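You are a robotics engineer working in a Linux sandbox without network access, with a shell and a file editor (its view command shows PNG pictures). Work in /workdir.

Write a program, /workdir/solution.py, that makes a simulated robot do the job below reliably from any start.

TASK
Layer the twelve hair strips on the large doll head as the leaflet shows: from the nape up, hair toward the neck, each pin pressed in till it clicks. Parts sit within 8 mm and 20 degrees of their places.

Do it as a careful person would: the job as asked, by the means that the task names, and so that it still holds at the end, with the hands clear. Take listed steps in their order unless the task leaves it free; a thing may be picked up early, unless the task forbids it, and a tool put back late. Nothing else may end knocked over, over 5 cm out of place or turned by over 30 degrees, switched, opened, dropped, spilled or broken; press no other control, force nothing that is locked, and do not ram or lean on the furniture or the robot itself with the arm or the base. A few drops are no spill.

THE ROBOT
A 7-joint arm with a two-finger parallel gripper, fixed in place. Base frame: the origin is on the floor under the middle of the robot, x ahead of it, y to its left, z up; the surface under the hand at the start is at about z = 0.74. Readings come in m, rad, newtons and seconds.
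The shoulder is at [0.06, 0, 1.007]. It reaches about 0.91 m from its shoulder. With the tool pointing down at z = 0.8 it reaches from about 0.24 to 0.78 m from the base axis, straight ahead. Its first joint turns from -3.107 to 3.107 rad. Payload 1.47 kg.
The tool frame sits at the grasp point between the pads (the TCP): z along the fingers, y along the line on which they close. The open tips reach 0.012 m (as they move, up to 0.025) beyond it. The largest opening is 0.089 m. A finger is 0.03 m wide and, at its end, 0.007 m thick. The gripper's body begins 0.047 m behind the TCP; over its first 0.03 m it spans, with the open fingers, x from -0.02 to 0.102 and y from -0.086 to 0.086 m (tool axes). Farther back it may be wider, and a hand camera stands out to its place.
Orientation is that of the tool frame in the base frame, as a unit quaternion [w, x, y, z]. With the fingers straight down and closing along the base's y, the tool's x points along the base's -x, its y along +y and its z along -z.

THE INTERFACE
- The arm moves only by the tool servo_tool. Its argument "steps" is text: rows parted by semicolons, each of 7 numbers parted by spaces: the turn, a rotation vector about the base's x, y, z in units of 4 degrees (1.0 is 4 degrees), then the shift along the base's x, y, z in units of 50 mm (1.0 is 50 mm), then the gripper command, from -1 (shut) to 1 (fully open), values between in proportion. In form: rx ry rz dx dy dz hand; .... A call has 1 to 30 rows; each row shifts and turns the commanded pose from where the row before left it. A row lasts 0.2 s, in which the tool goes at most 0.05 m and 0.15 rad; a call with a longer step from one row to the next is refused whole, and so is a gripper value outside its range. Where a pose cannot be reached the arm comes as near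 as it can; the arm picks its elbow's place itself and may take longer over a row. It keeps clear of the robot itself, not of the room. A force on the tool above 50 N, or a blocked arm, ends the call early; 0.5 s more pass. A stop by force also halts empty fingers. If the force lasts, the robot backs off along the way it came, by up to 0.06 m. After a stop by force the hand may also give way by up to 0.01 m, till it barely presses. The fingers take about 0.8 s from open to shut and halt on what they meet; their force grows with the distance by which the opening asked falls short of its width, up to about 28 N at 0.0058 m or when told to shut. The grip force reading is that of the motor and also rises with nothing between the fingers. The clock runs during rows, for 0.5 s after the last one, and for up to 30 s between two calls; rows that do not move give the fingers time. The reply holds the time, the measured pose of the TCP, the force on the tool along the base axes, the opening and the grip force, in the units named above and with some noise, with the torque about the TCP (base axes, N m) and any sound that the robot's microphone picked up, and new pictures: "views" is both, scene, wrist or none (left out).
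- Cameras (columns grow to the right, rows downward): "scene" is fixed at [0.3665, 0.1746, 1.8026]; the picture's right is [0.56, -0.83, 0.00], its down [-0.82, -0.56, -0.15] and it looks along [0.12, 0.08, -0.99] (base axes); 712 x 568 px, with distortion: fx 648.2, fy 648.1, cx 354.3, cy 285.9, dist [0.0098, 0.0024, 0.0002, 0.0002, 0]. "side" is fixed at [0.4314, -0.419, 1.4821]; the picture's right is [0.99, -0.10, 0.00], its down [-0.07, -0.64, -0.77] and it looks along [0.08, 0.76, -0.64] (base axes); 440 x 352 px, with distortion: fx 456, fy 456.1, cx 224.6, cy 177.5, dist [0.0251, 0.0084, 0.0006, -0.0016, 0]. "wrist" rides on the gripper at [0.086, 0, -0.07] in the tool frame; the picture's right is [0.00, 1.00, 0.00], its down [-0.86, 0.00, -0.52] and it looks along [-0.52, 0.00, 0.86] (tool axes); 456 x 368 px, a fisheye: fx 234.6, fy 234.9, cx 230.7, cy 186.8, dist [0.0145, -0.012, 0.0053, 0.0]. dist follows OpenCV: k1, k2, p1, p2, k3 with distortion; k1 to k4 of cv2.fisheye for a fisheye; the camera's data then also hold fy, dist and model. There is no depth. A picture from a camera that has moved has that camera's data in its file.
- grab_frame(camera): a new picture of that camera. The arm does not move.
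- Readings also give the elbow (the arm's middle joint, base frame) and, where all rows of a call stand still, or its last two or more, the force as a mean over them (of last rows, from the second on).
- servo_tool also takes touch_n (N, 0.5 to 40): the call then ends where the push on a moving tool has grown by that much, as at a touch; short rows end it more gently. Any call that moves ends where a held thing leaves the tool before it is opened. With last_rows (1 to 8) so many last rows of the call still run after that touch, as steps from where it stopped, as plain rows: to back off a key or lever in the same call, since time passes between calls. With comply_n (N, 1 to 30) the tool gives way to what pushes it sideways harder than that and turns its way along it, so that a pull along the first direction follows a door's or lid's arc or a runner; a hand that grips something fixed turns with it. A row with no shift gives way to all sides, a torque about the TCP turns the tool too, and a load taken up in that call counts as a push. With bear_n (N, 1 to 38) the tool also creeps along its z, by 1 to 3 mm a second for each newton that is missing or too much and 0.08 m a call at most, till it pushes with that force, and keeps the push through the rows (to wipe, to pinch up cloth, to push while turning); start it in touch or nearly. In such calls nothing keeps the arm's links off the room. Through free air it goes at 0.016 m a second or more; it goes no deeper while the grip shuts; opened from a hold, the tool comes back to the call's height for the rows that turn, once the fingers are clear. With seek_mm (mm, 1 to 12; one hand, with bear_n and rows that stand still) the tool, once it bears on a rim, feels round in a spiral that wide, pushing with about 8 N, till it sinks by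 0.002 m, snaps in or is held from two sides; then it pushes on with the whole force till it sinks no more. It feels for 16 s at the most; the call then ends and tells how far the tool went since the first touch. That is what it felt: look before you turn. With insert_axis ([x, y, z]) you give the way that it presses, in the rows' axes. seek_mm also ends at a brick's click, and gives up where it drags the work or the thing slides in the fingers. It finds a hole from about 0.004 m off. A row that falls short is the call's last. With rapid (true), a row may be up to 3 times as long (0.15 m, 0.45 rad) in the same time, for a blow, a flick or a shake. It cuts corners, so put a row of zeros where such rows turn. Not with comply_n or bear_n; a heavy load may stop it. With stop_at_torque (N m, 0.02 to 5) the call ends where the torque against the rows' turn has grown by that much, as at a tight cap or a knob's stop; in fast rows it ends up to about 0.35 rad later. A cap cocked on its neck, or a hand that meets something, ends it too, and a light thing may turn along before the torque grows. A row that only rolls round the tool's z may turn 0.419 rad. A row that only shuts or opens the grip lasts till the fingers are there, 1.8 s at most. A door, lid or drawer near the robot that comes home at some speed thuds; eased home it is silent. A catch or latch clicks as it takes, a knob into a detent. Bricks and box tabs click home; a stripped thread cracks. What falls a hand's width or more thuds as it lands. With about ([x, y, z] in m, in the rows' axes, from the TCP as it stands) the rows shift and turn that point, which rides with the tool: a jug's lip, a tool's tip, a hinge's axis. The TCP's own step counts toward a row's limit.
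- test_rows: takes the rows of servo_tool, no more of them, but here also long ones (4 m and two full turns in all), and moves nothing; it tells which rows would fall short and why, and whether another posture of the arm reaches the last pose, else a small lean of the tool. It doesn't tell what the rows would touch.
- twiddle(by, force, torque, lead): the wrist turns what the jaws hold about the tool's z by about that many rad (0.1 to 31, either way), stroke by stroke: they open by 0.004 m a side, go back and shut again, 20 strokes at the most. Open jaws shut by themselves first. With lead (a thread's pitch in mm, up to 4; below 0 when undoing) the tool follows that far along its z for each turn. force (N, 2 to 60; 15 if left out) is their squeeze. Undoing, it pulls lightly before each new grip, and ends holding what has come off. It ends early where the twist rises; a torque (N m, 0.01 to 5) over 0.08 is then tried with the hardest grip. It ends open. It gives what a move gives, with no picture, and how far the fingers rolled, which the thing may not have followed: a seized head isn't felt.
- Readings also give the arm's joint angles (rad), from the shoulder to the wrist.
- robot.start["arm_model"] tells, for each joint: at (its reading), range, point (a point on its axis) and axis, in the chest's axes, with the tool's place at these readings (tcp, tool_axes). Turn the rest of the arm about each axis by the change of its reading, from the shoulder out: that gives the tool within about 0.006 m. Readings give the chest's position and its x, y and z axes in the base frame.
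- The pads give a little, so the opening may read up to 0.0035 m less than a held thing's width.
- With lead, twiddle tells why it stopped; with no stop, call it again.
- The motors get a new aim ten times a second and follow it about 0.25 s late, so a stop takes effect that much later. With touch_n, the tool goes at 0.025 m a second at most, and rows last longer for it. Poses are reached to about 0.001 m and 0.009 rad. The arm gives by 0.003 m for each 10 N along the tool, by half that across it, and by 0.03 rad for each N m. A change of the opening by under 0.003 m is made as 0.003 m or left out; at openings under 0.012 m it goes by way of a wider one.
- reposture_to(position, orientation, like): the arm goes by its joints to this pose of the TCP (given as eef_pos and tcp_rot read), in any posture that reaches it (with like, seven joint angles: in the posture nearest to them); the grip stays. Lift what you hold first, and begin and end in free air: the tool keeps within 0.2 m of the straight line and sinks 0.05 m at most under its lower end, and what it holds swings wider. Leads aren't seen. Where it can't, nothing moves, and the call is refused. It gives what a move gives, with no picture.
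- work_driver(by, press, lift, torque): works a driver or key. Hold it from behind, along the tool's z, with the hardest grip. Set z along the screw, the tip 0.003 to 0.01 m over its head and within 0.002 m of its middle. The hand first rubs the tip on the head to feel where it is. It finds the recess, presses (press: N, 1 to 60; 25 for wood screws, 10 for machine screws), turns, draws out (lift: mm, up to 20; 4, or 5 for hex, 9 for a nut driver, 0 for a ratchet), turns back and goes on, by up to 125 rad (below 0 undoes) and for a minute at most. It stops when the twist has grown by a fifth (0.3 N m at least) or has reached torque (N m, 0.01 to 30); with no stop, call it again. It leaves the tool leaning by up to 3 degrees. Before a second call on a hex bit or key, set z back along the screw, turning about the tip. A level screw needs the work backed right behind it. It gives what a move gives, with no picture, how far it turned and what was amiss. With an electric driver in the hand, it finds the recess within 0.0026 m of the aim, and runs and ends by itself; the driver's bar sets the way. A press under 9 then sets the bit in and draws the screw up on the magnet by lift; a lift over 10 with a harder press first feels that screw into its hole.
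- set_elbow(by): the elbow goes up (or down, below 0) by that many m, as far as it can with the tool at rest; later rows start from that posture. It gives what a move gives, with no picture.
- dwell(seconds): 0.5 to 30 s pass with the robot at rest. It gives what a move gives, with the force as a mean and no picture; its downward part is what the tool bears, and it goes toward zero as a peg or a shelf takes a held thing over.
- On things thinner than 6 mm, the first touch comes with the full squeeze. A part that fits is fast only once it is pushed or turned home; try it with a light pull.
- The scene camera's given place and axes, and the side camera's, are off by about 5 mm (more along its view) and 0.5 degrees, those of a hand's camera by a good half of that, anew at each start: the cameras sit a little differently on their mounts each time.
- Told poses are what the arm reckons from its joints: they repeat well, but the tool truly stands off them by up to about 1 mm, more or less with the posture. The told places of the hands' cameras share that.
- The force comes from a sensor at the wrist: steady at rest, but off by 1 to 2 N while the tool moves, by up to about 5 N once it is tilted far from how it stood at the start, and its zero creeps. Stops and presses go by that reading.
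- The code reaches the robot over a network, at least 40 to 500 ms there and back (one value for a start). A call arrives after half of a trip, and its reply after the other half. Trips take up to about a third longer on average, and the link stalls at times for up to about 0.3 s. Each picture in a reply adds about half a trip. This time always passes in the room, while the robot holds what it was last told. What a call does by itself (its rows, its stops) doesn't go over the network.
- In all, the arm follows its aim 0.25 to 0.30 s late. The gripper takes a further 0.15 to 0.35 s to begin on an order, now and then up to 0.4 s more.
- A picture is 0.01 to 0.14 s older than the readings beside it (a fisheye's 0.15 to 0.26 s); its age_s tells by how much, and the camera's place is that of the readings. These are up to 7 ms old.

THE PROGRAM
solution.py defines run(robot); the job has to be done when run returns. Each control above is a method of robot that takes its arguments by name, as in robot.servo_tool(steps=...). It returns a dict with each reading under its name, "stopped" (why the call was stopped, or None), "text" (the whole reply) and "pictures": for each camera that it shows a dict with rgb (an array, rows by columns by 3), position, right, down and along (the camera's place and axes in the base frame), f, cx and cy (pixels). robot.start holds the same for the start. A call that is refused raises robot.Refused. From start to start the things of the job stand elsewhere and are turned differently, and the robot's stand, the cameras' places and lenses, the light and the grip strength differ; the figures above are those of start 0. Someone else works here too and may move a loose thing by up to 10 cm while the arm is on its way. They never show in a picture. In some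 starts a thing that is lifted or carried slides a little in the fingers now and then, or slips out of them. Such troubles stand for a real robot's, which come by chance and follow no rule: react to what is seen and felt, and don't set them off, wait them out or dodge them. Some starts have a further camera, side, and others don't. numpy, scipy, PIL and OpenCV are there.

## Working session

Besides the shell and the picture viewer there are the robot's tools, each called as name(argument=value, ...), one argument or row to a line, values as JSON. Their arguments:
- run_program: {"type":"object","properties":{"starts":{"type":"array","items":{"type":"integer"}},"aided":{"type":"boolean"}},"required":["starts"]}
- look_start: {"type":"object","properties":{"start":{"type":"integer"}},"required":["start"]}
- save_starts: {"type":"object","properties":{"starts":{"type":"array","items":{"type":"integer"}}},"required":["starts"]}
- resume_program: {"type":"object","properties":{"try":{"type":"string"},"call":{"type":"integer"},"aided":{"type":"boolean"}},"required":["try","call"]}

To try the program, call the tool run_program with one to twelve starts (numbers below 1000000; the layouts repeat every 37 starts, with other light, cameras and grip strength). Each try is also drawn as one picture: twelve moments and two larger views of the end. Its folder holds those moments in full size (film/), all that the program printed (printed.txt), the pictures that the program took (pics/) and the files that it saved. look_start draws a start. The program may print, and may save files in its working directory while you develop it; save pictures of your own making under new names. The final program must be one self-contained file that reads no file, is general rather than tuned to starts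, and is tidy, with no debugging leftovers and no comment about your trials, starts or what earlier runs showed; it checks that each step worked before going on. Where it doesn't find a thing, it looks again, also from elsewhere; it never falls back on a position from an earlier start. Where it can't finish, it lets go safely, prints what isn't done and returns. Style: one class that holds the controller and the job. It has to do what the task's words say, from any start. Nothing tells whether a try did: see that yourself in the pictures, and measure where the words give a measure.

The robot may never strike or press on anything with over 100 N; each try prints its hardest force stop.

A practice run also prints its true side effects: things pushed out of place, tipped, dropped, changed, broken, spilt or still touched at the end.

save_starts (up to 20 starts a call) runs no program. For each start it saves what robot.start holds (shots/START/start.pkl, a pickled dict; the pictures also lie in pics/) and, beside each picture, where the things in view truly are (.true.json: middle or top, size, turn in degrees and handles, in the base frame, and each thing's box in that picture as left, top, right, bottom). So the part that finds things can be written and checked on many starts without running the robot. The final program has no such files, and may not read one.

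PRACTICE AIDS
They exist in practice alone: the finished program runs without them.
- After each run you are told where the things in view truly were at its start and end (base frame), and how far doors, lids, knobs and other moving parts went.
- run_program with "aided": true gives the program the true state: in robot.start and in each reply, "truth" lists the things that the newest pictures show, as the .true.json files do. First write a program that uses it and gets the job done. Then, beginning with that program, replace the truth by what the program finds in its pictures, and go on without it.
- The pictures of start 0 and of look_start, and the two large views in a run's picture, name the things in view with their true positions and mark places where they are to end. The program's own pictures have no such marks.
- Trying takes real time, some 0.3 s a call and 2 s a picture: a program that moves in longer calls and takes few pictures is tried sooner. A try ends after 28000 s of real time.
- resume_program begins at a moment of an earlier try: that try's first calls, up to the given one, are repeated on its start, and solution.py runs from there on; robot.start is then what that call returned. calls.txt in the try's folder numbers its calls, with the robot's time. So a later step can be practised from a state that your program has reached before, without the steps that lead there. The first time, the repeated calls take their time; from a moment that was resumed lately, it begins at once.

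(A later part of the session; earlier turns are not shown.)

```bash
cd /workdir && cat src/e_strips.py src/f_plan.py
```

```text
    # ---------------------------------------------------------------- seeing strips

    def cover_depth(self, eye, lines):
        """How far along each line, as a multiple of it, the fixture first blocks the view from the eye."""
        start, ways = apply(inverse(self.station), eye[None])[0], lines @ self.station[:3, :3]
        depth = np.minimum(start[2] / np.maximum(-ways[..., 2], 1e-6), 9.0)
        for mirror in ([1, 1, 1], [1, -1, 1]):
            origin, way = start * mirror, ways * mirror + 1e-9
            for box in FIXTURE_BOXES:
                low, high = (box[:, 0] - origin) / way, (box[:, 1] - origin) / way
                enter, leave = np.minimum(low, high).max(-1), np.maximum(low, high).min(-1)
                depth = np.where((enter < leave) & (enter > 0), np.minimum(depth, enter), depth)
            square = (way ** 2).sum(-1)
            for ball in FIXTURE_BALLS[:-1]:
                nearest = way @ (ball[:3] - origin) / square
                inside = nearest ** 2 - (((ball[:3] - origin) ** 2).sum() - ball[3] ** 2) / square
                depth = np.where((inside > 0) & (nearest > 0), np.minimum(depth, nearest - np.sqrt(np.abs(inside))), depth)
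        return depth

    def patch(self, view, centre, others=()):
        """The red shape round a point, as a camera aimed straight at it would see it."""
        eye = view.frame[:3, 3]
        reach, along = np.linalg.norm(centre - eye), unit(centre - eye)
        right = unit(np.cross(view.frame[:3, 1], along))
        axes = np.array([right, np.cross(along, right), along])
        grid = (np.arange(PATCH) - (PATCH - 1) / 2) * PATCH_PIXEL
        lines = np.dstack([*np.meshgrid(grid, grid), np.full((PATCH, PATCH), reach)]) @ axes
        pixels = project(view, eye + lines).astype(np.float32)
        blind = cv2.remap(view.hidden, pixels, None, cv2.INTER_NEAREST, borderValue=1)
        for other in others:
            local = (apply(other, COARSE_BALLS[:, :3]) - eye) @ axes.T
            if local[:, 2].min() > 0.02:
                spots = local[:, :2] / local[:, 2:] * reach / PATCH_PIXEL + (PATCH - 1) / 2
                hull = cv2.convexHull(np.round(spots).astype(np.int32))
                cv2.fillConvexPoly(blind, hull, 1)
                cv2.polylines(blind, [hull], True, 1, int(11 * MM * reach / local[:, 2].min() / PATCH_PIXEL))
        cover = np.kron(self.cover_depth(eye, lines[1::3, 1::3]), np.ones((3, 3))) * reach
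        cover = cv2.erode(np.where(blind > 0, 0, cover), np.ones((7, 7)))
        red = cv2.GaussianBlur(cv2.remap(view.red, pixels, None, cv2.INTER_CUBIC), (0, 0), 0.8) > RED
        red = (red & (blind == 0) & (cover > reach - 0.05)).astype(np.uint8)
        red = cv2.morphologyEx(red, cv2.MORPH_CLOSE, cv2.getStructuringElement(cv2.MORPH_ELLIPSE, (9, 9)))
        shapes = [c for c in cv2.findContours(red, cv2.RETR_EXTERNAL, cv2.CHAIN_APPROX_NONE)[0]
                  if cv2.contourArea(c) > 150 and cv2.pointPolygonTest(c, (PATCH / 2, PATCH / 2), True) > -36]
        red = cv2.drawContours(np.zeros_like(red), shapes, -1, 1, -1)
        distance = cv2.distanceTransform(1 - red, cv2.DIST_L2, 5) - cv2.distanceTransform(red, cv2.DIST_L2, 5)
        distance = cv2.GaussianBlur(np.clip(distance - 0.5 * np.sign(distance), -60, 60), (0, 0), 0.8) * PATCH_PIXEL
        slope = unit(np.dstack(np.gradient(distance)[::-1]))
        edge = np.concatenate([c[::3, 0] for c in shapes] + [np.zeros((0, 2), int)])
        edge = (edge + 0.5 * slope[edge[:, 1], edge[:, 0]] - (PATCH - 1) / 2) * PATCH_PIXEL
        return SimpleNamespace(eye=eye, reach=reach, axes=axes, cover=cover, distance=distance, slope=slope, edge=edge,
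                               weight=min(1.0, 0.15 / reach) ** 2)

    def support_misses(self, frames):
        """How far strips reach into the fixture, and how far their two ends float above it, like outline_misses."""
        points, each = apply(frames, STRIP_BODY), np.arange(len(frames))[:, None]
        probes = self.fixture_distance(points + np.r_[np.zeros((1, 3)), MM * np.eye(3)][:, None, None])
        gaps, normals = probes[0], unit(np.moveaxis(probes[1:] - probes[0], 0, -1))
        pin = apply(inverse(self.station), points[:, 1])
        sunk = (np.linalg.norm(pin[:, None] - RACK_HOLES, axis=2).min(1) < 6 * MM) | (pin[:, 0] < TABLE_FRONT + 3 * MM)
        gaps[sunk | (np.abs(pin[:, 1] - TABLE_SEAM) < 7 * MM), :2] = 1.0
        ends = np.c_[gaps[:, :len(BOUND_END)].argmin(1), gaps[:, len(BOUND_END):].argmin(1) + len(BOUND_END)]
        misses = np.hstack([-gaps, gaps[each, ends]])
        weights = np.broadcast_to(np.r_[20, np.full(len(STRIP_BODY) - 1, 8), 20, 12], misses.shape) * (misses > -0.3 * MM)
        return misses, weights, np.hstack([points, points[each, ends]]), np.hstack([-normals, normals[each, ends]])

    def fit_poses(self, frames, patches, balls, stride, softness):
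        """Moves each strip pose to fit the patches and to rest on something; gives the poses and how badly they fit."""
        each, evidence = np.arange(len(frames))[:, None], sum(patch.weight for patch in patches)
        for soft in softness:
            points, middles = apply(frames, balls[:, :3]), apply(frames, STRIP_MIDDLE)
            terms = [self.support_misses(frames)]
            for patch in patches:
                misses, weights, ball, ways = outline_misses(patch, points, balls, stride)
                terms.append((misses + 0.2 * MM, weights * patch.weight / evidence, points[each, ball], ways))
            misses, weights, places, ways = (np.concatenate(part, 1) for part in zip(*terms))
            misses = np.maximum(misses, 0)
            cost = (weights * np.log1p((np.minimum(misses, 8 * MM) / MM) ** 2)).sum(1)
            weights = weights * np.where(misses > 0, 1, 0.02) / (1 + (misses / soft) ** 2)
            rows = np.dstack([ways, np.cross(places - middles, ways) / 0.02])
            normal = np.swapaxes(rows * weights[..., None], 1, 2)
            steps = -np.linalg.solve(normal @ rows + 0.2 * np.eye(6), normal @ misses[..., None])[..., 0]
            steps *= np.minimum(1.3, 6 * MM / (np.linalg.norm(steps, axis=1, keepdims=True) + 1e-9))
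            spins = Rotation.from_rotvec(steps[:, 3:] / 0.02).as_matrix()
            frames = pose(spins, middles[:, 0] + steps[:, :3]) @ pose(None, -middles[:, 0]) @ frames
        return frames, cost

    def fit_strip(self, views, centre, others=(), guess=None):
        """The pose of the strip near a point, searched afresh unless guessed, and its misfit; None without one."""
        patches = [patch for patch in (self.patch(view, centre, others) for view in views)
                   if len(patch.edge) > 15 and (patch.cover > patch.reach - 0.01)[60:120, 60:120].mean() > 0.35]
        if len(patches) < min(2, len(views)):
            return None, np.inf
        if guess is None:
            lying = np.array([turn("z", yaw) @ turn("y", roll) @ turn("x", -12 * (roll == 0)) @ shift(0, -0.021, -0.005)
                              for yaw in range(0, 360, 45) for roll in (0, 60, -60, 180)])
            frames, costs = self.fit_poses(pose(None, centre) @ lying, patches, COARSE_BALLS, 3,
                                           np.linspace(6, 2, 16) * MM)
            frames = frames[np.argsort(costs)]
            frames = frames[~np.triu(angle_between(frames[:, None], frames[None]) < 12, 1).any(0)][:4]
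        else:
            frames = guess[None]
        frames, costs = self.fit_poses(frames, patches, FINE_BALLS, 1, np.linspace(2.5, 1, 12) * MM)
        return frames[costs.argmin()], costs.min()

    def find_strips(self, views):
        """Poses of the strips that lie round the head."""
        x, y, z = np.meshgrid(np.arange(-186, 246, 3), np.arange(-330, 331, 3), (5, 12, 19), indexing="ij")
        cells = apply(self.station, np.stack([x, y, z], -1).reshape(-1, 3) * MM)
        votes, looks = np.zeros(len(cells)), np.zeros(len(cells))
        for view in views:
            eye, pixels = view.frame[:3, 3], project(view, cells)
            seen = (sample(view.hidden, pixels) == 0) & (self.cover_depth(eye, cells - eye) > 1)
            seen &= ~self.behind_head(eye, cells, self.hair_margin())
            looks += seen
            votes += seen & (sample(view.red, pixels) > RED)
        filled = (votes >= np.maximum(1, 0.7 * looks)) * np.minimum(votes / 2, 1)
        found = []
        for _ in range(24):
            mass = cv2.GaussianBlur(filled.reshape(x.shape).sum(2), (0, 0), 3)
            if mass.max() < 0.25:
                break
            peak = cells.reshape(x.shape + (3,))[np.unravel_index(mass.argmax(), mass.shape)][1]
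            near = np.linalg.norm((cells - peak)[:, :2], axis=1) < 0.028
            frame, misfit = self.fit_strip(views, np.average(cells[near], 0, filled[near]), found)
            filled[np.linalg.norm((cells - peak)[:, :2], axis=1) < 0.015] = 0
            if misfit < 3 * GOOD_FIT:
                filled[cKDTree(apply(frame, COARSE_BALLS[:, :3])[:, :2]).query(cells[:, :2], distance_upper_bound=0.012)[0] < 1] = 0
                found.append(frame)
        return found

    def viewpoints(self, strip, toward):
        """Tool poses for close pictures of a strip from two or three sides, near the given tool pose if it can be."""
        centre, points = apply(strip.frame, STRIP_MIDDLE)[0], apply(strip.frame, COARSE_BALLS[::3, :3])
        yaw, pitch = np.array(list(product(range(0, 360, 30), (-20, 0, 20, 40)))).T
        ranges = ((0.115, 28), (0.135, 12), (0.16, 28), (0.19, 12), (0.24, 12))
        tools = np.concatenate([self.facing(centre, distance, hand_down(yaw, pitch), raised) for distance, raised in ranges])
        room = self.travel_clearance(tools)
        tools, room = tools[room > 15 * MM], room[room > 15 * MM]
        joints, usable = self.solve(tools)
        usable &= self.arm_clearance(joints) > 0
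        eyes = (tools @ CAMERA)[:, :3, 3]
        blocked = [np.mean((self.cover_depth(eye, points - eye) < 0.95) | self.behind_head(eye, points, self.hair_margin()))
                   for eye in eyes]
        costs = (np.linalg.norm(eyes - centre, axis=1) / 0.03 + 8 * np.array(blocked) + np.maximum(0.03 - room, 0) / 0.015
                 + 0.4 * np.abs(joints - self.solve(toward[None])[0]).sum(1) + 0.4 * joints[:, 2] ** 2)
        costs[~usable] = np.inf
        sights = unit(eyes - centre)
        while np.isfinite(costs).any():
            best = costs.argmin()
            apart = np.degrees(np.arccos(np.clip(sights @ sights[best], -1, 1)))
            costs = np.where(apart < 12, np.inf, costs + np.maximum(45 - apart, 0) / 8)
            yield tools[best]

    def hair_margin(self):
        return 16 * MM if self.seated else 2 * MM

    def inspect(self, strip, toward):
        """Measures a strip's pose from close by; True if a strip was seen there and its shape fits."""
        views, centre = [], apply(strip.frame, STRIP_MIDDLE)[0]
        for tool in islice(self.viewpoints(strip, toward), 6):
            if self.go(tool):
                views.append(self.look())
                if len(views) < 2:
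                    continue
                frame, misfit = self.fit_strip(views, centre, self.other_strips(strip))
                if frame is not None and np.linalg.norm(apply(frame, STRIP_MIDDLE)[0] - centre) > 8 * MM:
                    centre = apply(frame, STRIP_MIDDLE)[0]
                    frame, misfit = self.fit_strip(views, centre, self.other_strips(strip))
                self.report("inspect", len(views), misfit, frame, strip.frame)
                if misfit < GOOD_FIT + 15 * (len(views) - 2):
                    strip.frame, strip.measured = frame, True
                    return True
                if len(views) == (3 if frame is None else 4):
                    break
        return False

    def held_offsets(self):
        """How far the bound end and the hair of the held strip are seen from where they should be."""
        view, balls = self.look(), FINE_BALLS[np.abs(FINE_BALLS[:, 0]) < 6 * MM]
        eye = apply(inverse(self.tool), view.frame[None, :3, 3])[0]
        lines = apply(self.held, balls[:, :3]) - eye
        reach = np.linalg.norm(lines, axis=1)
        bearings = np.arctan2(-lines[:, 0], lines[:, 2])
        front, rear = (bearings - balls[:, 3] / reach), (bearings + balls[:, 3] / reach)
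        angles = np.linspace(front.min() - 0.12, rear.max() + 0.12, 300)
        fan = np.stack(np.broadcast_arrays(-np.sin(angles), np.linspace(-0.03, 0.03, 9)[:, None], np.cos(angles)), -1)
        red = sample(view.red, project(view, apply(self.tool, eye + 0.14 * fan))).mean(0) > RED
        runs = np.flatnonzero(np.diff(np.r_[0, red, 0])).reshape(-1, 2)
        if not len(runs):
            return np.full(2, np.inf)
        first, last = runs[np.diff(runs).argmax()]
        return np.array([(angles[first] - front.min()) * reach[front.argmin()],
                         (angles[last - 1] - rear.max()) * reach[rear.argmax()]])

    # ---------------------------------------------------------------- planning

    def effort(self, stages, strips, costs):
        """Adds to the costs how tight and awkward the stages (tool poses, openings) are; infinite if impossible.

        The arm has to reach the first stage and the last."""
        costs, spare = np.array(costs, float), np.full(len(costs), 1.0)
        for tools, opening in stages:
            alive = np.isfinite(costs) & (spare > 0)
            fingers, hand = self.hand_clearance(tools[alive], np.broadcast_to(opening, costs.shape)[alive], strips)
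            spare[alive] = np.min([spare[alive], fingers - 1.2 * MM, (hand - 3 * MM) / 3], 0)
        costs += np.where(spare > 0, 2.5 * np.clip(1 - spare / (3 * MM), 0, 1) ** 2, np.inf)
        for tools, _ in (stages[0], stages[-1]):
            alive = np.isfinite(costs)
            if alive.any():
                joints, usable = self.solve(tools[alive])
                strain = 0.4 * joints[:, 2] ** 2 + 2 * np.maximum(0.75 - joints[:, 3], 0)
                costs[alive] += np.where(usable & (self.arm_clearance(joints) > 0), strain, np.inf)
        return costs

    def can_come_to(self, tool, opening):
        return self.way_out(tool, self.solve(tool[None])[0][0], opening) is not None

    def seat_pose(self, hole, height=0.0):
        return self.station @ SEATS[hole] @ shift(z=SEAT_HEIGHT + height)

    def seating_costs(self, hole):
        """What it takes to press a pin into this hole with each of the pinning grasps."""
        seated, poised = self.seat_pose(hole) @ PINNING.tool, self.seat_pose(hole, POISED) @ PINNING.tool
        stages = [(seated, 18 * MM), (seated, 25 * MM), (seated @ shift(z=-HOVER), 25 * MM), (poised, 18 * MM)]
        return self.effort(stages, self.other_strips(), PINNING.cost)

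    @staticmethod
    def lift(frames):
        """The first move with a strip: along its pin if it stands on it, as the pin may be in a hole; else up."""
        return pose(None, 14 * MM * np.where(frames[..., 2:3, 2] > 0.9, frames[..., :3, 2], [0, 0, 1]))

    def picking_costs(self, frames, grasps, costs, strips):
        """What it takes to pick strips up with these grasps, and the opening to come with."""
        tools, best = frames @ grasps.tool, []
        for gap, reluctance in ((10 * MM, 0), (6 * MM, 0.6)):
            opening = grasps.width + gap
            stages = [(tools, opening), (tools, grasps.width), (self.lift(frames) @ tools, grasps.width),
                      (tools @ shift(z=-HOVER / 2), opening), (tools @ shift(z=-HOVER), opening)]
            best.append(self.effort(stages, strips, costs + reluctance))
        return np.minimum(*best), grasps.width + np.where(best[0] <= best[1], 10 * MM, 6 * MM)

    def best_pick(self, strip, grasps, costs, limit):
        """The easiest of these grasps that the hand can come to, or None if none costs less than the limit."""
        others, tools = self.other_strips(strip), strip.frame @ grasps.tool
        costs = costs + strip.failures * self.chance.random(len(costs))
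        order = np.flatnonzero((costs < limit) & (tools[:, 2, 2] < -0.3))
        tips = apply(tools[order], hand_points(grasps.width[order] + 6 * MM)[:, TIP_CORNERS])
        order = order[self.room_distance(tips).min(1) > 1.2 * MM]
        order, best = order[np.argsort(costs[order], kind="stable")], None
        for some in np.split(order, range(200, len(order), 200)):
            if not len(some) or limit < costs[some[0]]:
                break
            totals, openings = self.picking_costs(strip.frame, grasps[some], costs[some], others)
            for k in np.argsort(totals)[:4]:
                if totals[k] < limit and self.can_come_to(tools[some[k]] @ shift(z=-HOVER), openings[k]):
                    limit = totals[k]
                    best = SimpleNamespace(strip=strip, start=tools[some[k]], grasp=grasps[some[k]], opening=openings[k],
                                           cost=totals[k])
        return best

    def free_places(self):
        """Level frames on the table at which a strip could lie, and how near each comes to other things."""
        if self.places is None:
            x, y, yaw = np.array(list(product(range(-120, 215, 15), range(-195, 226, 15), range(0, 360, 30)))).T
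            places = self.station @ shift(x * MM, y * MM) @ turn("z", yaw) @ shift(y=-19 * MM)
            body = apply(places @ LYING, STRIP_BODY[[0, 2, 5, 10, 13, -1, -6, -13, -18, -31, -36]])
            body[..., 2] = self.station[2, 3] + 12 * MM
            flat = apply(inverse(self.station), body)
            room = np.minimum(self.room_distance(body, table=False), flat[..., 0] - TABLE_FRONT - 20 * MM)
            room = np.minimum(room, flat[..., 1] - TABLE_SEAM - 8 * MM).min(1)
            places, room = places[room > 8 * MM], room[room > 8 * MM]
            self.places = places, np.maximum(30 * MM - room, 0) / (10 * MM) + self.crampedness(places @ LYING, ())
        places, costs = self.places
        room = self.strips_distance(apply(places @ LYING, STRIP_BODY[::4]), self.other_strips()).min(1)
        costs = np.where(room > 12 * MM, costs + np.maximum(35 * MM - room, 0) / (10 * MM), np.inf)
        order = np.argsort(costs)[:np.isfinite(costs).sum()]
        return places[order], costs[order]

    def best_puts(self, hole):
        """Tool poses at which to let go of the held strip, first those from which it can be taken for this hole."""
        places, costs = self.free_places()
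        others, opening = self.other_strips(), self.width + RELEASE
        tools = places @ laying(inverse(self.held)[None], np.array([self.width]))[0]
        pinning, totals = self.seating_costs(hole).argmin(), np.full(len(places), np.inf)
        for some in np.split(np.arange(len(places)), range(250, len(places), 250)):
            if not len(some) or totals.min() < costs[some[0]] + 0.5:
                break
            totals[some] = self.effort([(tools[some], opening), (tools[some] @ shift(z=-HOVER), opening),
                                        (shift(z=HOVER) @ tools[some], opening)], others, costs[some])
            some = some[np.isfinite(totals[some])]
            again = self.picking_costs(places[some] @ LYING, PINNING[np.full(len(some), pinning)], np.zeros(len(some)), others)
            totals[some] += np.minimum(again[0], 10)
        return tools[np.argsort(totals)[:np.isfinite(totals).sum()]]

    def crampedness(self, frames, strips):
        """How hard it is for the hand to come at strips in these poses, 0 at best."""
        spots = apply(frames, np.array([[0, 19, 0], [-16, -12, 0], [16, -12, 0], [-14, 52, 0], [14, 52, 0]]) * MM)
        spots[..., 2] = self.station[2, 3] + 12 * MM
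        room = np.minimum(self.room_distance(spots, table=False), self.strips_distance(spots, strips) + 6 * MM)
        x, y, _ = np.moveaxis(apply(inverse(self.station), spots), -1, 0)
        under = np.maximum(0.115 - np.hypot(x - np.clip(x, -0.03, 0), y), 0)
        brink = np.maximum(TABLE_FRONT + 20 * MM - x, 0)
        far = np.maximum(np.linalg.norm((spots - self.model_points[0])[..., :2], axis=-1) - 0.69, 0)
        tight = np.maximum(np.array([42, 12, 12, 12, 12]) * MM - room, 0) + 0.6 * under + brink + 0.3 * far
        return tight @ np.array([4, 1.5, 1.5, 1, 1]) / (40 * MM)

    def push_starts(self, strip):
        """Poses of the shut hand beside a strip, level directions in which it would push it, and their costs."""
        body, centre = apply(strip.frame, STRIP_BODY), apply(strip.frame, STRIP_CENTRE)[0]
        yaws, (pitch, roll) = np.repeat(np.arange(0, 360, 15), len(PUSH_LEANS)), np.tile(PUSH_LEANS.T, 24)
        attitudes = hand_down(yaws, pitch, roll) @ shift(z=-fingertip(0))
        usable = self.solve(pose(None, centre) @ attitudes)[1]
        usable &= self.hand_clearance(pose(None, centre) @ attitudes, 0)[1] > -20 * MM
        which, side, offset, level = np.array(list(product(np.flatnonzero(usable), (0, 90, 180, 270),
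                                                           (-18, -9, 0, 9, 18), (1.5, 15.5)))).reshape(-1, 4).T
        which = which.astype(int)
        heading = turn("z", yaws[which] + side)
        ways = heading[:, :3, 0]
        tools = pose(None, centre + heading[:, :3, 1] * offset[:, None] * MM) @ attitudes[which]
        tools[:, 2, 3] += self.station[2, 3] + level * MM - apply(tools, FINGERTIPS)[..., 2].min(1)
        touch, near = (finger_travel(tools, ways, body, margin).min(1) for margin in (0, 3.5 * MM))
        useful = np.isfinite(touch) & (touch - np.nan_to_num(near) < 20 * MM)
        tools, ways = pose(None, ways[useful] * near[useful, None]) @ tools[useful], ways[useful]
        costs = (np.hypot(pitch, roll)[which] / 40) ** 2 + 0.6 * (side % 180 == 0) + 0.3 * (level > 2) + np.abs(offset) / 40
        others, tips = self.other_strips(strip), apply(tools, FINGERTIPS)
        room = np.minimum(self.room_distance(tips), self.strips_distance(tips, others)).min(1)
        keep = (room > 1.4 * MM) & (room < 3 * MM) & ((level[useful] < 2) | (self.room_distance(tips).min(1) < 3 * MM))
        tools, ways, costs = tools[keep], ways[keep], costs[useful][keep]
        keep = self.hand_clearance(tools, 0, others)[1] > 4 * MM
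        return tools[keep], ways[keep], costs[keep]

    def pushed(self, frames, tools, ways):
        """Where strips get to between the shut fingers and the fixture; and how far the fingers still reach into them."""
        each, aside = np.arange(len(frames)), MM * np.array([[1, 0, 0], [0, 1, 0], [-1, 0, 0], [0, -1, 0]])
        for _ in range(2):
            points = apply(frames, STRIP_BODY)
            travel = finger_travel(tools, ways, points)
            travel[travel < -12 * MM] = np.inf
            depths = np.maximum(-travel.min(1), 0)
            frames = give_way(frames, points[each, travel.argmin(1)], ways * depths[:, None])
            points = apply(frames, STRIP_RIM)
            gaps = self.fixture_distance(points + [0, 0, 1.5 * MM], table=False)
            contacts = points[each, gaps.argmin(1)]
            normals = self.fixture_distance(contacts[:, None] + aside, table=False) @ aside / (2 * MM * MM)
            frames = give_way(frames, contacts, normals * np.maximum(-gaps.min(1), 0)[:, None])
        return frames, depths

    def best_push(self, strip):
        """How to push a strip to where the hand has more room: the tool poses at the start and the end, or None."""
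        tools, ways, costs = self.push_starts(strip)
        costs = costs + self.chance.random(len(costs)) * (0.1 + 0.5 * strip.pushes)
        some = np.argsort(costs + self.chance.random(len(costs)))[:1500]
        tools, ways, costs, others = tools[some], ways[some], costs[some], self.other_strips(strip)

        frames, options, alive = np.tile(strip.frame, (len(tools), 1, 1)), [], np.arange(len(tools))
        rim, before = apply(strip.frame, STRIP_RIM), self.crampedness(strip.frame, others)
        front = min(apply(inverse(self.station), rim)[:, 0].min() - MM, TABLE_FRONT + 18 * MM)
        apart = min(self.strips_distance(rim, others).min(), 0) - 3 * MM
        per_metre = np.where(apply(tools, FINGERTIPS)[..., 2].min(1) > self.station[2, 3] + 8 * MM, 25, 6)
        for length in np.arange(1, 25) * 5 * MM:
            ends = pose(None, ways[alive] * length) @ tools[alive]
            frames, depths = self.pushed(frames, ends, ways[alive])
            points, tips = apply(frames, STRIP_RIM), apply(ends, FINGERTIPS)
            free = (depths < 3.5 * MM) & (self.room_distance(points, table=False).min(1) > -4 * MM)
            free &= (self.room_distance(tips).min(1) > 1.4 * MM) & (self.strips_distance(tips, others).min(1) > MM)
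            free &= self.strips_distance(points, others).min(1) > apart
            free &= apply(inverse(self.station), points)[..., 0].min(1) > front
            moved = np.linalg.norm(points - rim, axis=-1).max(1)[free] > 12 * MM
            alive, frames, ends = alive[free], frames[free], ends[free]
            totals = costs[alive] / 2 + self.crampedness(frames, others) - before + per_metre[alive] * length
            options += zip(totals[moved], alive[moved], ends[moved])
        options.sort(key=lambda option: option[0])
        for first in range(0, min(len(options), 2400), 200):
            totals, which, ends = map(np.array, zip(*options[first:first + 200]))
            starts = tools[which]
            stages = [starts, (starts + ends) / 2, starts @ shift(z=-HOVER), ends @ shift(z=-HOVER), ends]
            totals += self.effort([(shift(z=2 * MM) @ stage, 0) for stage in stages], others, np.zeros(len(totals))) / 2
            for k in np.argsort(totals)[:min(4, np.isfinite(totals).sum())]:
                if self.can_come_to(starts[k] @ shift(z=-HOVER), MM):
                    return SimpleNamespace(strip=strip, start=starts[k], end=ends[k], grasp=None, cost=totals[k])
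        return None
```

```bash
cd /workdir && cat src/g_hand.py src/h_job.py src/dev.py src/x6.py src/x3.py; cat dv.py
```

```text
    # ---------------------------------------------------------------- handling strips

    def holding(self):
        return self.held is not None and self.opening == 0 and self.width > 0.7 * MM

    def back_off(self, target):
        """Draws the hand back to a pose in free air."""
        self.move(target, rest=1)
        self.settle()

    def feel_to(self, target, step=4 * MM):
        """Goes gently to a pose; True unless something holds the hand up short of it."""
        for _ in range(2):
            if self.move(target, step=step, rest=1, touch_n=3.5) or np.linalg.norm((self.tool - target)[:3, 3]) < 1.5 * MM:
                return True
            step /= 2
        return False

    def pick(self, plan):
        """Takes up a strip; True if it is in the hand."""
        strip, grasp = plan.strip, plan.grasp
        tool = strip.frame @ grasp.tool
        hover = tool @ shift(z=-HOVER)
        self.set_opening(plan.opening)
        if not self.go(hover):
            return False
        self.settle()
        strip.measured = False
        if not self.feel_to(tool):
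            self.report("pick blocked", (inverse(tool) @ self.tool)[:3, 3], self.force)
            self.back_off(hover)
            return False
        self.set_opening(0)
        self.report("grip", grasp.name, grasp.width, self.width)
        if self.width < 0.7 * MM:
            self.set_opening(plan.opening)
            self.back_off(hover)
            return False
        self.held = inverse(grasp.tool)
        self.loose = [other for other in self.loose if other is not strip]
        lifted = self.lift(strip.frame) @ self.aim
        return self.move(lifted, step=4 * MM, rest=1) and self.holding()

    def put_down(self, hole):
        """Lays the held strip on a free part of the table; True if it got there."""
        for tool in self.best_puts(hole)[:40:5]:
            if not self.holding():
                break
            if self.go(shift(z=HOVER) @ tool) and self.holding():
                self.move(shift(z=8 * MM) @ tool, step=4 * MM, touch_n=5) and self.move(tool, step=2 * MM, touch_n=3)
                frame, self.held = self.tool @ self.held, None
                self.report("put", frame, (self.tool - tool)[2, 3])
                self.set_opening(self.width + RELEASE)
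                self.back_off(self.aim @ shift(z=-HOVER))
                self.loose.append(SimpleNamespace(frame=frame, measured=False, failures=0, pushes=0))
                return True
        return False

    def height_over(self, hole):
        """How far the held strip stands above its seat."""
        return (inverse(self.seat_pose(hole)) @ self.tool @ self.held)[2, 3]

    def pin(self, hole):
        """Presses the held strip's pin into a hole; True if it clicked."""
        grasp, axis = inverse(self.held), self.seat_pose(hole)[:3, 2]
        overs = np.array([self.seat_pose(hole, height) @ grasp for height in (0.06, 0.04, 0.022, POISED)])
        if not any(self.holding() and self.go(over) for over in overs[self.solve(overs)[1]]):
            return False
        self.report("in hand", self.held_offsets())
        if not (self.move(self.seat_pose(hole, POISED) @ grasp, step=0.012, rest=1) and self.holding()):
            return False
        self.settle()
        self.report("in hand near", self.held_offsets())
        self.sounds, free = "", self.force
        self.move(self.seat_pose(hole, -4 * MM) @ grasp, step=1.2 * MM, touch_n=3)
        self.report("touch", self.height_over(hole), (self.force - free) @ self.seat_pose(hole)[:3, :3])
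        if self.height_over(hole) > 5 * MM:
            self.move(self.aim, rest=2, bear_n=12, seek_mm=4, insert_axis=(-axis).tolist())
            self.report("seek", self.height_over(hole), [l for l in self.reply["text"].splitlines() if "since" in l])
            self.aim = self.tool
        while "snap" not in self.sounds and (self.force - free) @ axis < 30 and self.height_over(hole) > -4 * MM:
            self.move(pose(None, -2 * MM * axis) @ self.aim, step=MM, rest=1)
        self.report("press", self.height_over(hole), (self.force - free) @ self.seat_pose(hole)[:3, :3], self.sounds)
        self.move(pose(None, ((self.tool - self.aim)[:3, 3] @ axis) * axis) @ self.aim, rest=1)
        if "snap" not in self.sounds:
            self.back_off(self.seat_pose(hole, POISED) @ grasp)
            return False
        self.held = None
        self.set_opening(25 * MM)
        self.back_off(self.aim @ shift(z=-HOVER))
        self.seated.append(hole)
        return True

    def push(self, plan):
        """Pushes a strip along with the shut fingers, their tips just clear of what they felt under them."""
        hover, way = plan.start @ shift(z=-HOVER), pose(None, (plan.end - plan.start)[:3, 3])
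        self.set_opening(0)
        if not self.go(hover):
            return False
        self.settle()
        plan.strip.measured = False
        if self.move(shift(z=3 * MM) @ plan.start, step=4 * MM, touch_n=4):
            self.move(shift(z=-4 * MM) @ plan.start, step=MM, touch_n=3)
        height = (self.tool - plan.start)[2, 3]
        self.report("push down", height)
        done = height < 4 * MM
        if done:
            self.aim = self.tool
            start = shift(z=max(height, -2.5 * MM) + 1.2 * MM) @ plan.start
            self.move(start)
            self.move(way @ start, step=4 * MM, rest=1, touch_n=6)
            self.report("pushed", (self.tool - start)[:3, 3], self.force)
            plan.strip.frame = pose(None, 0.7 * (self.tool - start)[:3, 3] * [1, 1, 0]) @ plan.strip.frame
            self.move(pose(None, -2 * MM * unit(way[:3, 3])) @ self.aim)
        self.back_off(self.aim @ shift(z=-HOVER))
        return done

    # ---------------------------------------------------------------- the job

    def search(self, views=None):
        """Looks over the station afresh for the strips that are still loose."""
        known, self.loose = self.loose, []
        for frame in self.find_strips(views or self.survey(SURVEY)):
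            failures, pushes = max([(0, 0)] + [(old.failures, old.pushes) for old in known
                                               if np.linalg.norm((old.frame - frame)[:3, 3]) < 0.03])
            self.loose.append(SimpleNamespace(frame=frame, measured=False, failures=failures, pushes=pushes))
        self.report("search", len(self.loose), len(self.seated))

    def choose(self, hole, strips):
        """What to do next with one of these strips: take it for the hole, carry it to a free place, or push it."""
        seating = self.seating_costs(hole)
        plans = [self.best_pick(strip, PINNING, seating, seating.min() + 3) for strip in strips if strip.failures < 2]
        if any(plans):
            return min(filter(None, plans), key=lambda plan: plan.cost + 2 * plan.strip.failures - plan.strip.measured)
        for strip in sorted(strips, key=lambda s: self.crampedness(s.frame, self.other_strips(s)) + 2 * (s.failures + s.pushes)):
            least = CARRYING.cost[(strip.frame @ CARRYING.tool)[:, 2, 2] < -0.8].min()
            plan = self.best_pick(strip, CARRYING, CARRYING.cost, least + 4.5 + strip.pushes) if strip.failures < 3 else None
            plan = plan or self.best_push(strip) or self.best_pick(strip, CARRYING, CARRYING.cost, 99)
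            if plan:
                return plan
        return None

    def step(self, hole):
        """Brings one strip nearer to being pinned; False if the map of the strips can't be trusted any more."""
        plan = self.choose(hole, self.loose)
        if plan is None:
            return False
        strip = plan.strip
        if not strip.measured:
            if not self.inspect(strip, plan.start):
                strip.failures += 1
                return False
            plan = self.choose(hole, [strip])
        if plan is None:
            strip.failures += 1
            return True
        self.report_plan(hole, plan)
        if plan.grasp is None:
            strip.failures, strip.pushes = 0 if self.push(plan) else strip.failures, strip.pushes + 1
            return True
        if not self.pick(plan):
            strip.failures += 1
        elif plan.grasp.name == "pinning" and self.pin(hole):
            return True
        if self.holding() and not self.put_down(hole) and self.holding():
            raise Stuck("a strip could not be laid down")
        lost, self.held = self.held is not None, None
        return not lost

    def work(self):
        if not self.locate_station():
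            raise Stuck("the doll head was not found")
        self.tag = "survey"
        views = self.survey(SURVEY)
        self.tag = ""
        if not self.calibrate(views):
            raise Stuck("the holes in the doll head could not be measured")
        self.report("station", self.station[:3, 3].round(4).tolist(), np.degrees(np.arctan2(self.station[1, 0], self.station[0, 0])).round(2).item().__str__())
        self.search(views)
        for _ in range(45):
            if len(self.seated) == len(SEATS):
                return
            if not self.step(len(self.seated)):
                self.search()
        raise Stuck("the tries ran out")


import pickle, time, os
np.set_printoptions(precision=4, suppress=True, linewidth=170)
def _f(x):
    if isinstance(x,np.ndarray) and x.shape==(4,4):
        c=apply(x,STRIP_MIDDLE)[0]*1e3
        return '<%.1f %.1f %.1f y%.0f t%.0f>'%(*c,(np.degrees(np.arctan2(x[1,0],x[0,0]))+360)%360-180,np.degrees(np.arccos(np.clip(x[2,2],-1,1))))
    if isinstance(x,np.ndarray): return '['+' '.join(_f(float(v)) for v in x)+']'
    if isinstance(x,float): return '%.1fmm'%(x*1e3) if abs(x)<0.0999 else '%.1f'%x
    return str(x)
class Dev(DollHairJob):
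    def __init__(s, robot):
        s.log=[]; s.tag=''; s.clock=0; s.calls=0; s.notes=open('notes.txt','w'); s.states=[]; s.full=open('full.txt','w')
        super().__init__(robot)
    def report(s,*a):
        print('%.0f/%d'%(s.clock,s.calls-1),*map(_f,a),file=s.notes,flush=True)
    def note(s, reply):
        super().note(reply); s.clock=reply.get('clock',s.clock); s.reply=reply; s.calls+=1
        if s.stopped and 'as much as was asked' not in s.stopped: s.report('   STOP',s.stopped[:150],s.force,s.width)
        print(s.calls-1,s.clock,s.tool[:3,3],s.force,s.width,(s.stopped or '')[:60],file=s.full,flush=True)
        for l in reply['text'].splitlines():
            if l.startswith('heard') and 'snap' not in l: s.report('   ',l)
    def look(s, camera='wrist'):
        v=super().look(camera); s.calls+=1; v.tag=s.tag; v.clock=s.clock; v.call=s.calls-1; v.held=s.held; s.log.append(v); return v
    def swing(s, joints, target=None):
        ok=super().swing(joints,target)
        if not ok or np.abs(s.joints-joints).max()>0.5: s.report('   swing',ok,joints.round(2).tolist(),s.joints.tolist())
        return ok
    def go(s,target):
        ok=super().go(target)
        if not ok: s.report('   go failed',target[:3,3].round(3).tolist(),s.tool[:3,3].round(3).tolist(),s.joints.tolist())
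        return ok
    def report_plan(s,k,p):
        F=inverse(s.station)@p.strip.frame; g=p.grasp
        at='at %s hair %.0f tilt %.0f fails %d'%((apply(F,STRIP_MIDDLE)[0]*1e3).round().astype(int).tolist(),np.degrees(np.arctan2(F[1,1],F[0,1])),np.degrees(np.arccos(F[2,2])),p.strip.failures)
        hand='hand %.0f,%.0f cost %.1f'%(np.degrees(np.arcsin(p.start[2,0])),np.degrees(np.arcsin(p.start[2,1])),p.cost)
        if g is None: s.report('PUSH',at,hand,'z%.0f'%((apply(p.start,FINGERTIPS)[:,2].min()-0.74)*1e3),((p.end-p.start)[:2,3]@s.station[:2,:2]*1e3).round().tolist())
        elif g.name=='pinning': s.report('PIN',k,at,hand,'lean %.0f'%np.degrees(np.arctan2(-g.tool[1,2],-g.tool[2,2])))
        else: s.report('CARRY',at,hand,g.name,'skew %d'%g.skew)
        s.states.append(dict(call=s.calls-1,loose=[dict(vars(x)) for x in s.loose],seated=list(s.seated),plan=p.start))
    def save(s):
        pickle.dump(dict(views=[{k:x for k,x in vars(v).items() if k not in ('red','hidden')} for v in s.log],station=s.station,fix=s.camera_fix,states=s.states),open('log.pkl','wb'))

def run(robot):
    j=Dev(robot)
    try:
        j.work()
    except Stuck as e: print(e)
    finally:
        print('seated',len(j.seated),'cpu %.0f'%time.process_time())
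        try: j.survey(SURVEY[4:5])
        finally: j.save()

def run(robot):
    st=pickle.load(open('/workdir/shots/1/start.pkl','rb'))
    r=robot.dwell(seconds=0.5); st.update({k:v for k,v in r.items() if k!='pictures'})
    real=robot.start; robot.start=st
    j=Dev(robot); j.opening=0.0
    j.station=shift(0.4322,0.3588,0.74)@turn('z',45)
    S=j.station@SEATS[1]
    print('tool in seat',(inverse(S)@j.tool).round(4),j.force,j.width)
    j.set_opening(0.04); j.move(j.aim@shift(z=-0.012),rest=2)
    def tool(Y,z,w,pitch=0):
        # finger's rear corner at strip (0,Y,z)
        return S@shift(0,Y*MM,z*MM)@hand_down(-90,pitch)@shift(15*MM,0,-fingertip(w))
    for Y,z in [(2,1),(3.5,1),(4.5,1),(5.5,1),(7,1),(9,1),(11,1),(13,1),(15,1),(18,1),(21,1),(25,1),(29,1),(33,0),(38,-1),(44,-1),(52,-1),(57,-1),(62,-1),(66,-1),(69,-1),(71,-1),(73,-1),(75,-1),(3,6),(3,7.5),(3,9),(35,8),(35,9.5),(35,11),(35,12.5)]:
        j.move(tool(Y,z,0.024),rest=1,touch_n=5); j.set_opening(0.0); j.move(j.aim,rest=1)
        print('Y',Y,'z',z,'w',j.width,j.force,j.reply['grip_force'],(apply(inverse(S)@j.tool,np.array([[-0.015,0,fingertip(0.024)]]))[0]*1e3).round(1))
        j.set_opening(0.04)
    j.move(tool(0,25,0.0)); j.set_opening(0.0)
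    for Y,p in [(0,0),(3,0),(6,0),(9,0),(12,0),(15,0),(18,0),(22,0),(26,0),(30,0),(50,0),(54,0),(58,0),(62,0),(66,0),(69,0),(72,0),(74,0)]:
        j.move(tool(Y,14,0.0,p),rest=2); f0=j.force
        j.move(tool(Y,1,0.0,p),step=0.0008,touch_n=1.5); stop=j.stopped
        print('Y',Y,bool(stop),(j.force-f0).round(1),(apply(inverse(S)@j.tool,np.array([[-0.015,0,fingertip(0.0)]]))[0]*1e3).round(1))
        j.move(tool(Y,14,0.0,p))
    j.move(tool(0,60,0.0))
    j.look(); j.save()
import pickle, sys, cv2, numpy as np, json
from lib import *
from mont import mont
np.set_printoptions(precision=4, suppress=True, linewidth=170)
def loadlog(run):
    L=pickle.load(open(f'runs/{run}/log.pkl','rb')); L['views']=[SimpleNamespace(**v) for v in L['views']]
    for v in L['views']:
        if v.fisheye: v.red=redness(v); v.hidden=DollHairJob.hidden(v)
    return L
def offline(start,L=None):
    st=pickle.load(open(f'shots/{start%37}/start.pkl','rb'))
    j=DollHairJob(SimpleNamespace(start=st))
    if L: j.station=L['station']; j.camera_fix=L['fix']
    return j
def bgr(v,g=1.0): return np.ascontiguousarray((255*(v.rgb[...,::-1]/255.)**g).astype(np.uint8))
def dots(im,px,col=(0,255,0),s=1,r=2):
    for p in np.reshape(px,(-1,2)):
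        if np.abs(p).max()<1e4: cv2.circle(im,tuple(np.round(((p+0.5)*s-0.5)*16).astype(int).tolist()),int(r*16),col,1,cv2.LINE_AA,4)
def zoom(v,c,half=0.036,n=300,g=0.7):
    a=unit(np.asarray(c)-v.frame[:3,3]); r=unit(np.cross(a,[0,0,1])); d=np.cross(a,r)
    t=np.linspace(-half,half,n); P=np.asarray(c)+t[None,:,None]*r+t[:,None,None]*d
    uv=project(v,P).astype(np.float32)
    im=cv2.remap(bgr(v,g),uv[...,0],uv[...,1],cv2.INTER_CUBIC)
    def pr(Q):
        q=np.asarray(Q)-v.frame[:3,3]; q=q*(np.linalg.norm(np.asarray(c)-v.frame[:3,3])/(q@a))[...,None]
        return np.stack([q@r,q@d],-1)/half*(n-1)/2+(n-1)/2
    return im,pr
def label(im,t): cv2.putText(im,t,(3,14),0,0.45,(255,0,0),1,cv2.LINE_AA); return im

def overlay(v,frame,balls=None,half=0.034,n=220,g=0.7,centre=None):
    balls=FINE_BALLS if balls is None else balls
    c=apply(frame,STRIP_MIDDLE)[0] if centre is None else centre
    im,pr=zoom(v,c,half,n,g); P=apply(frame,balls[:,:3]); m=np.zeros((n,n),np.uint8); L=np.linalg.norm(c-v.frame[:3,3])
    for p,q,r in zip(pr(P),P,balls[:,3]): cv2.circle(m,tuple(np.round(p*16).astype(int).tolist()),int(16*r*L/np.linalg.norm(q-v.frame[:3,3])/half*(n-1)/2),1,-1,8,4)
    cv2.drawContours(im,cv2.findContours(m,cv2.RETR_EXTERNAL,cv2.CHAIN_APPROX_NONE)[0],-1,(0,255,0),1)
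    a,b=pr(apply(frame,np.array([[0,0,0],[0,0,-10.3]])*MM)); dots(im,[a,b],(255,0,0),r=1.5)
    return im
def describe(frame):
    c=apply(frame,STRIP_MIDDLE)[0]
    return '[%.1f %.1f %.1f] yaw %.1f tilt %.1f'%(*(c*1e3),np.degrees(np.arctan2(frame[1,0],frame[0,0]))+180,np.degrees(np.arccos(frame[2,2])))
def truth(start):
    T=[]
    import glob
    for f in glob.glob(f'shots/{start%37}/pics/*.true.json'):
        for t in json.load(open(f))['things']:
            if 'strip' in t['name'] and not any(np.allclose(t['centre'],u['centre']) for u in T): T.append(t)
    return T
def versus(frame,T):
    c=apply(frame,np.array([[0,19.5,0.5]])*MM)[0]; t=min(T,key=lambda t:np.linalg.norm(c-t['centre']))
    yaw=np.degrees(np.arctan2(frame[1,0],frame[0,0]))+180
    return (c-t['centre'])*1e3,(yaw-t['yaw']+180)%360-180,np.degrees(np.arccos(frame[2,2]))-t['tilt'],t['tilt']
```

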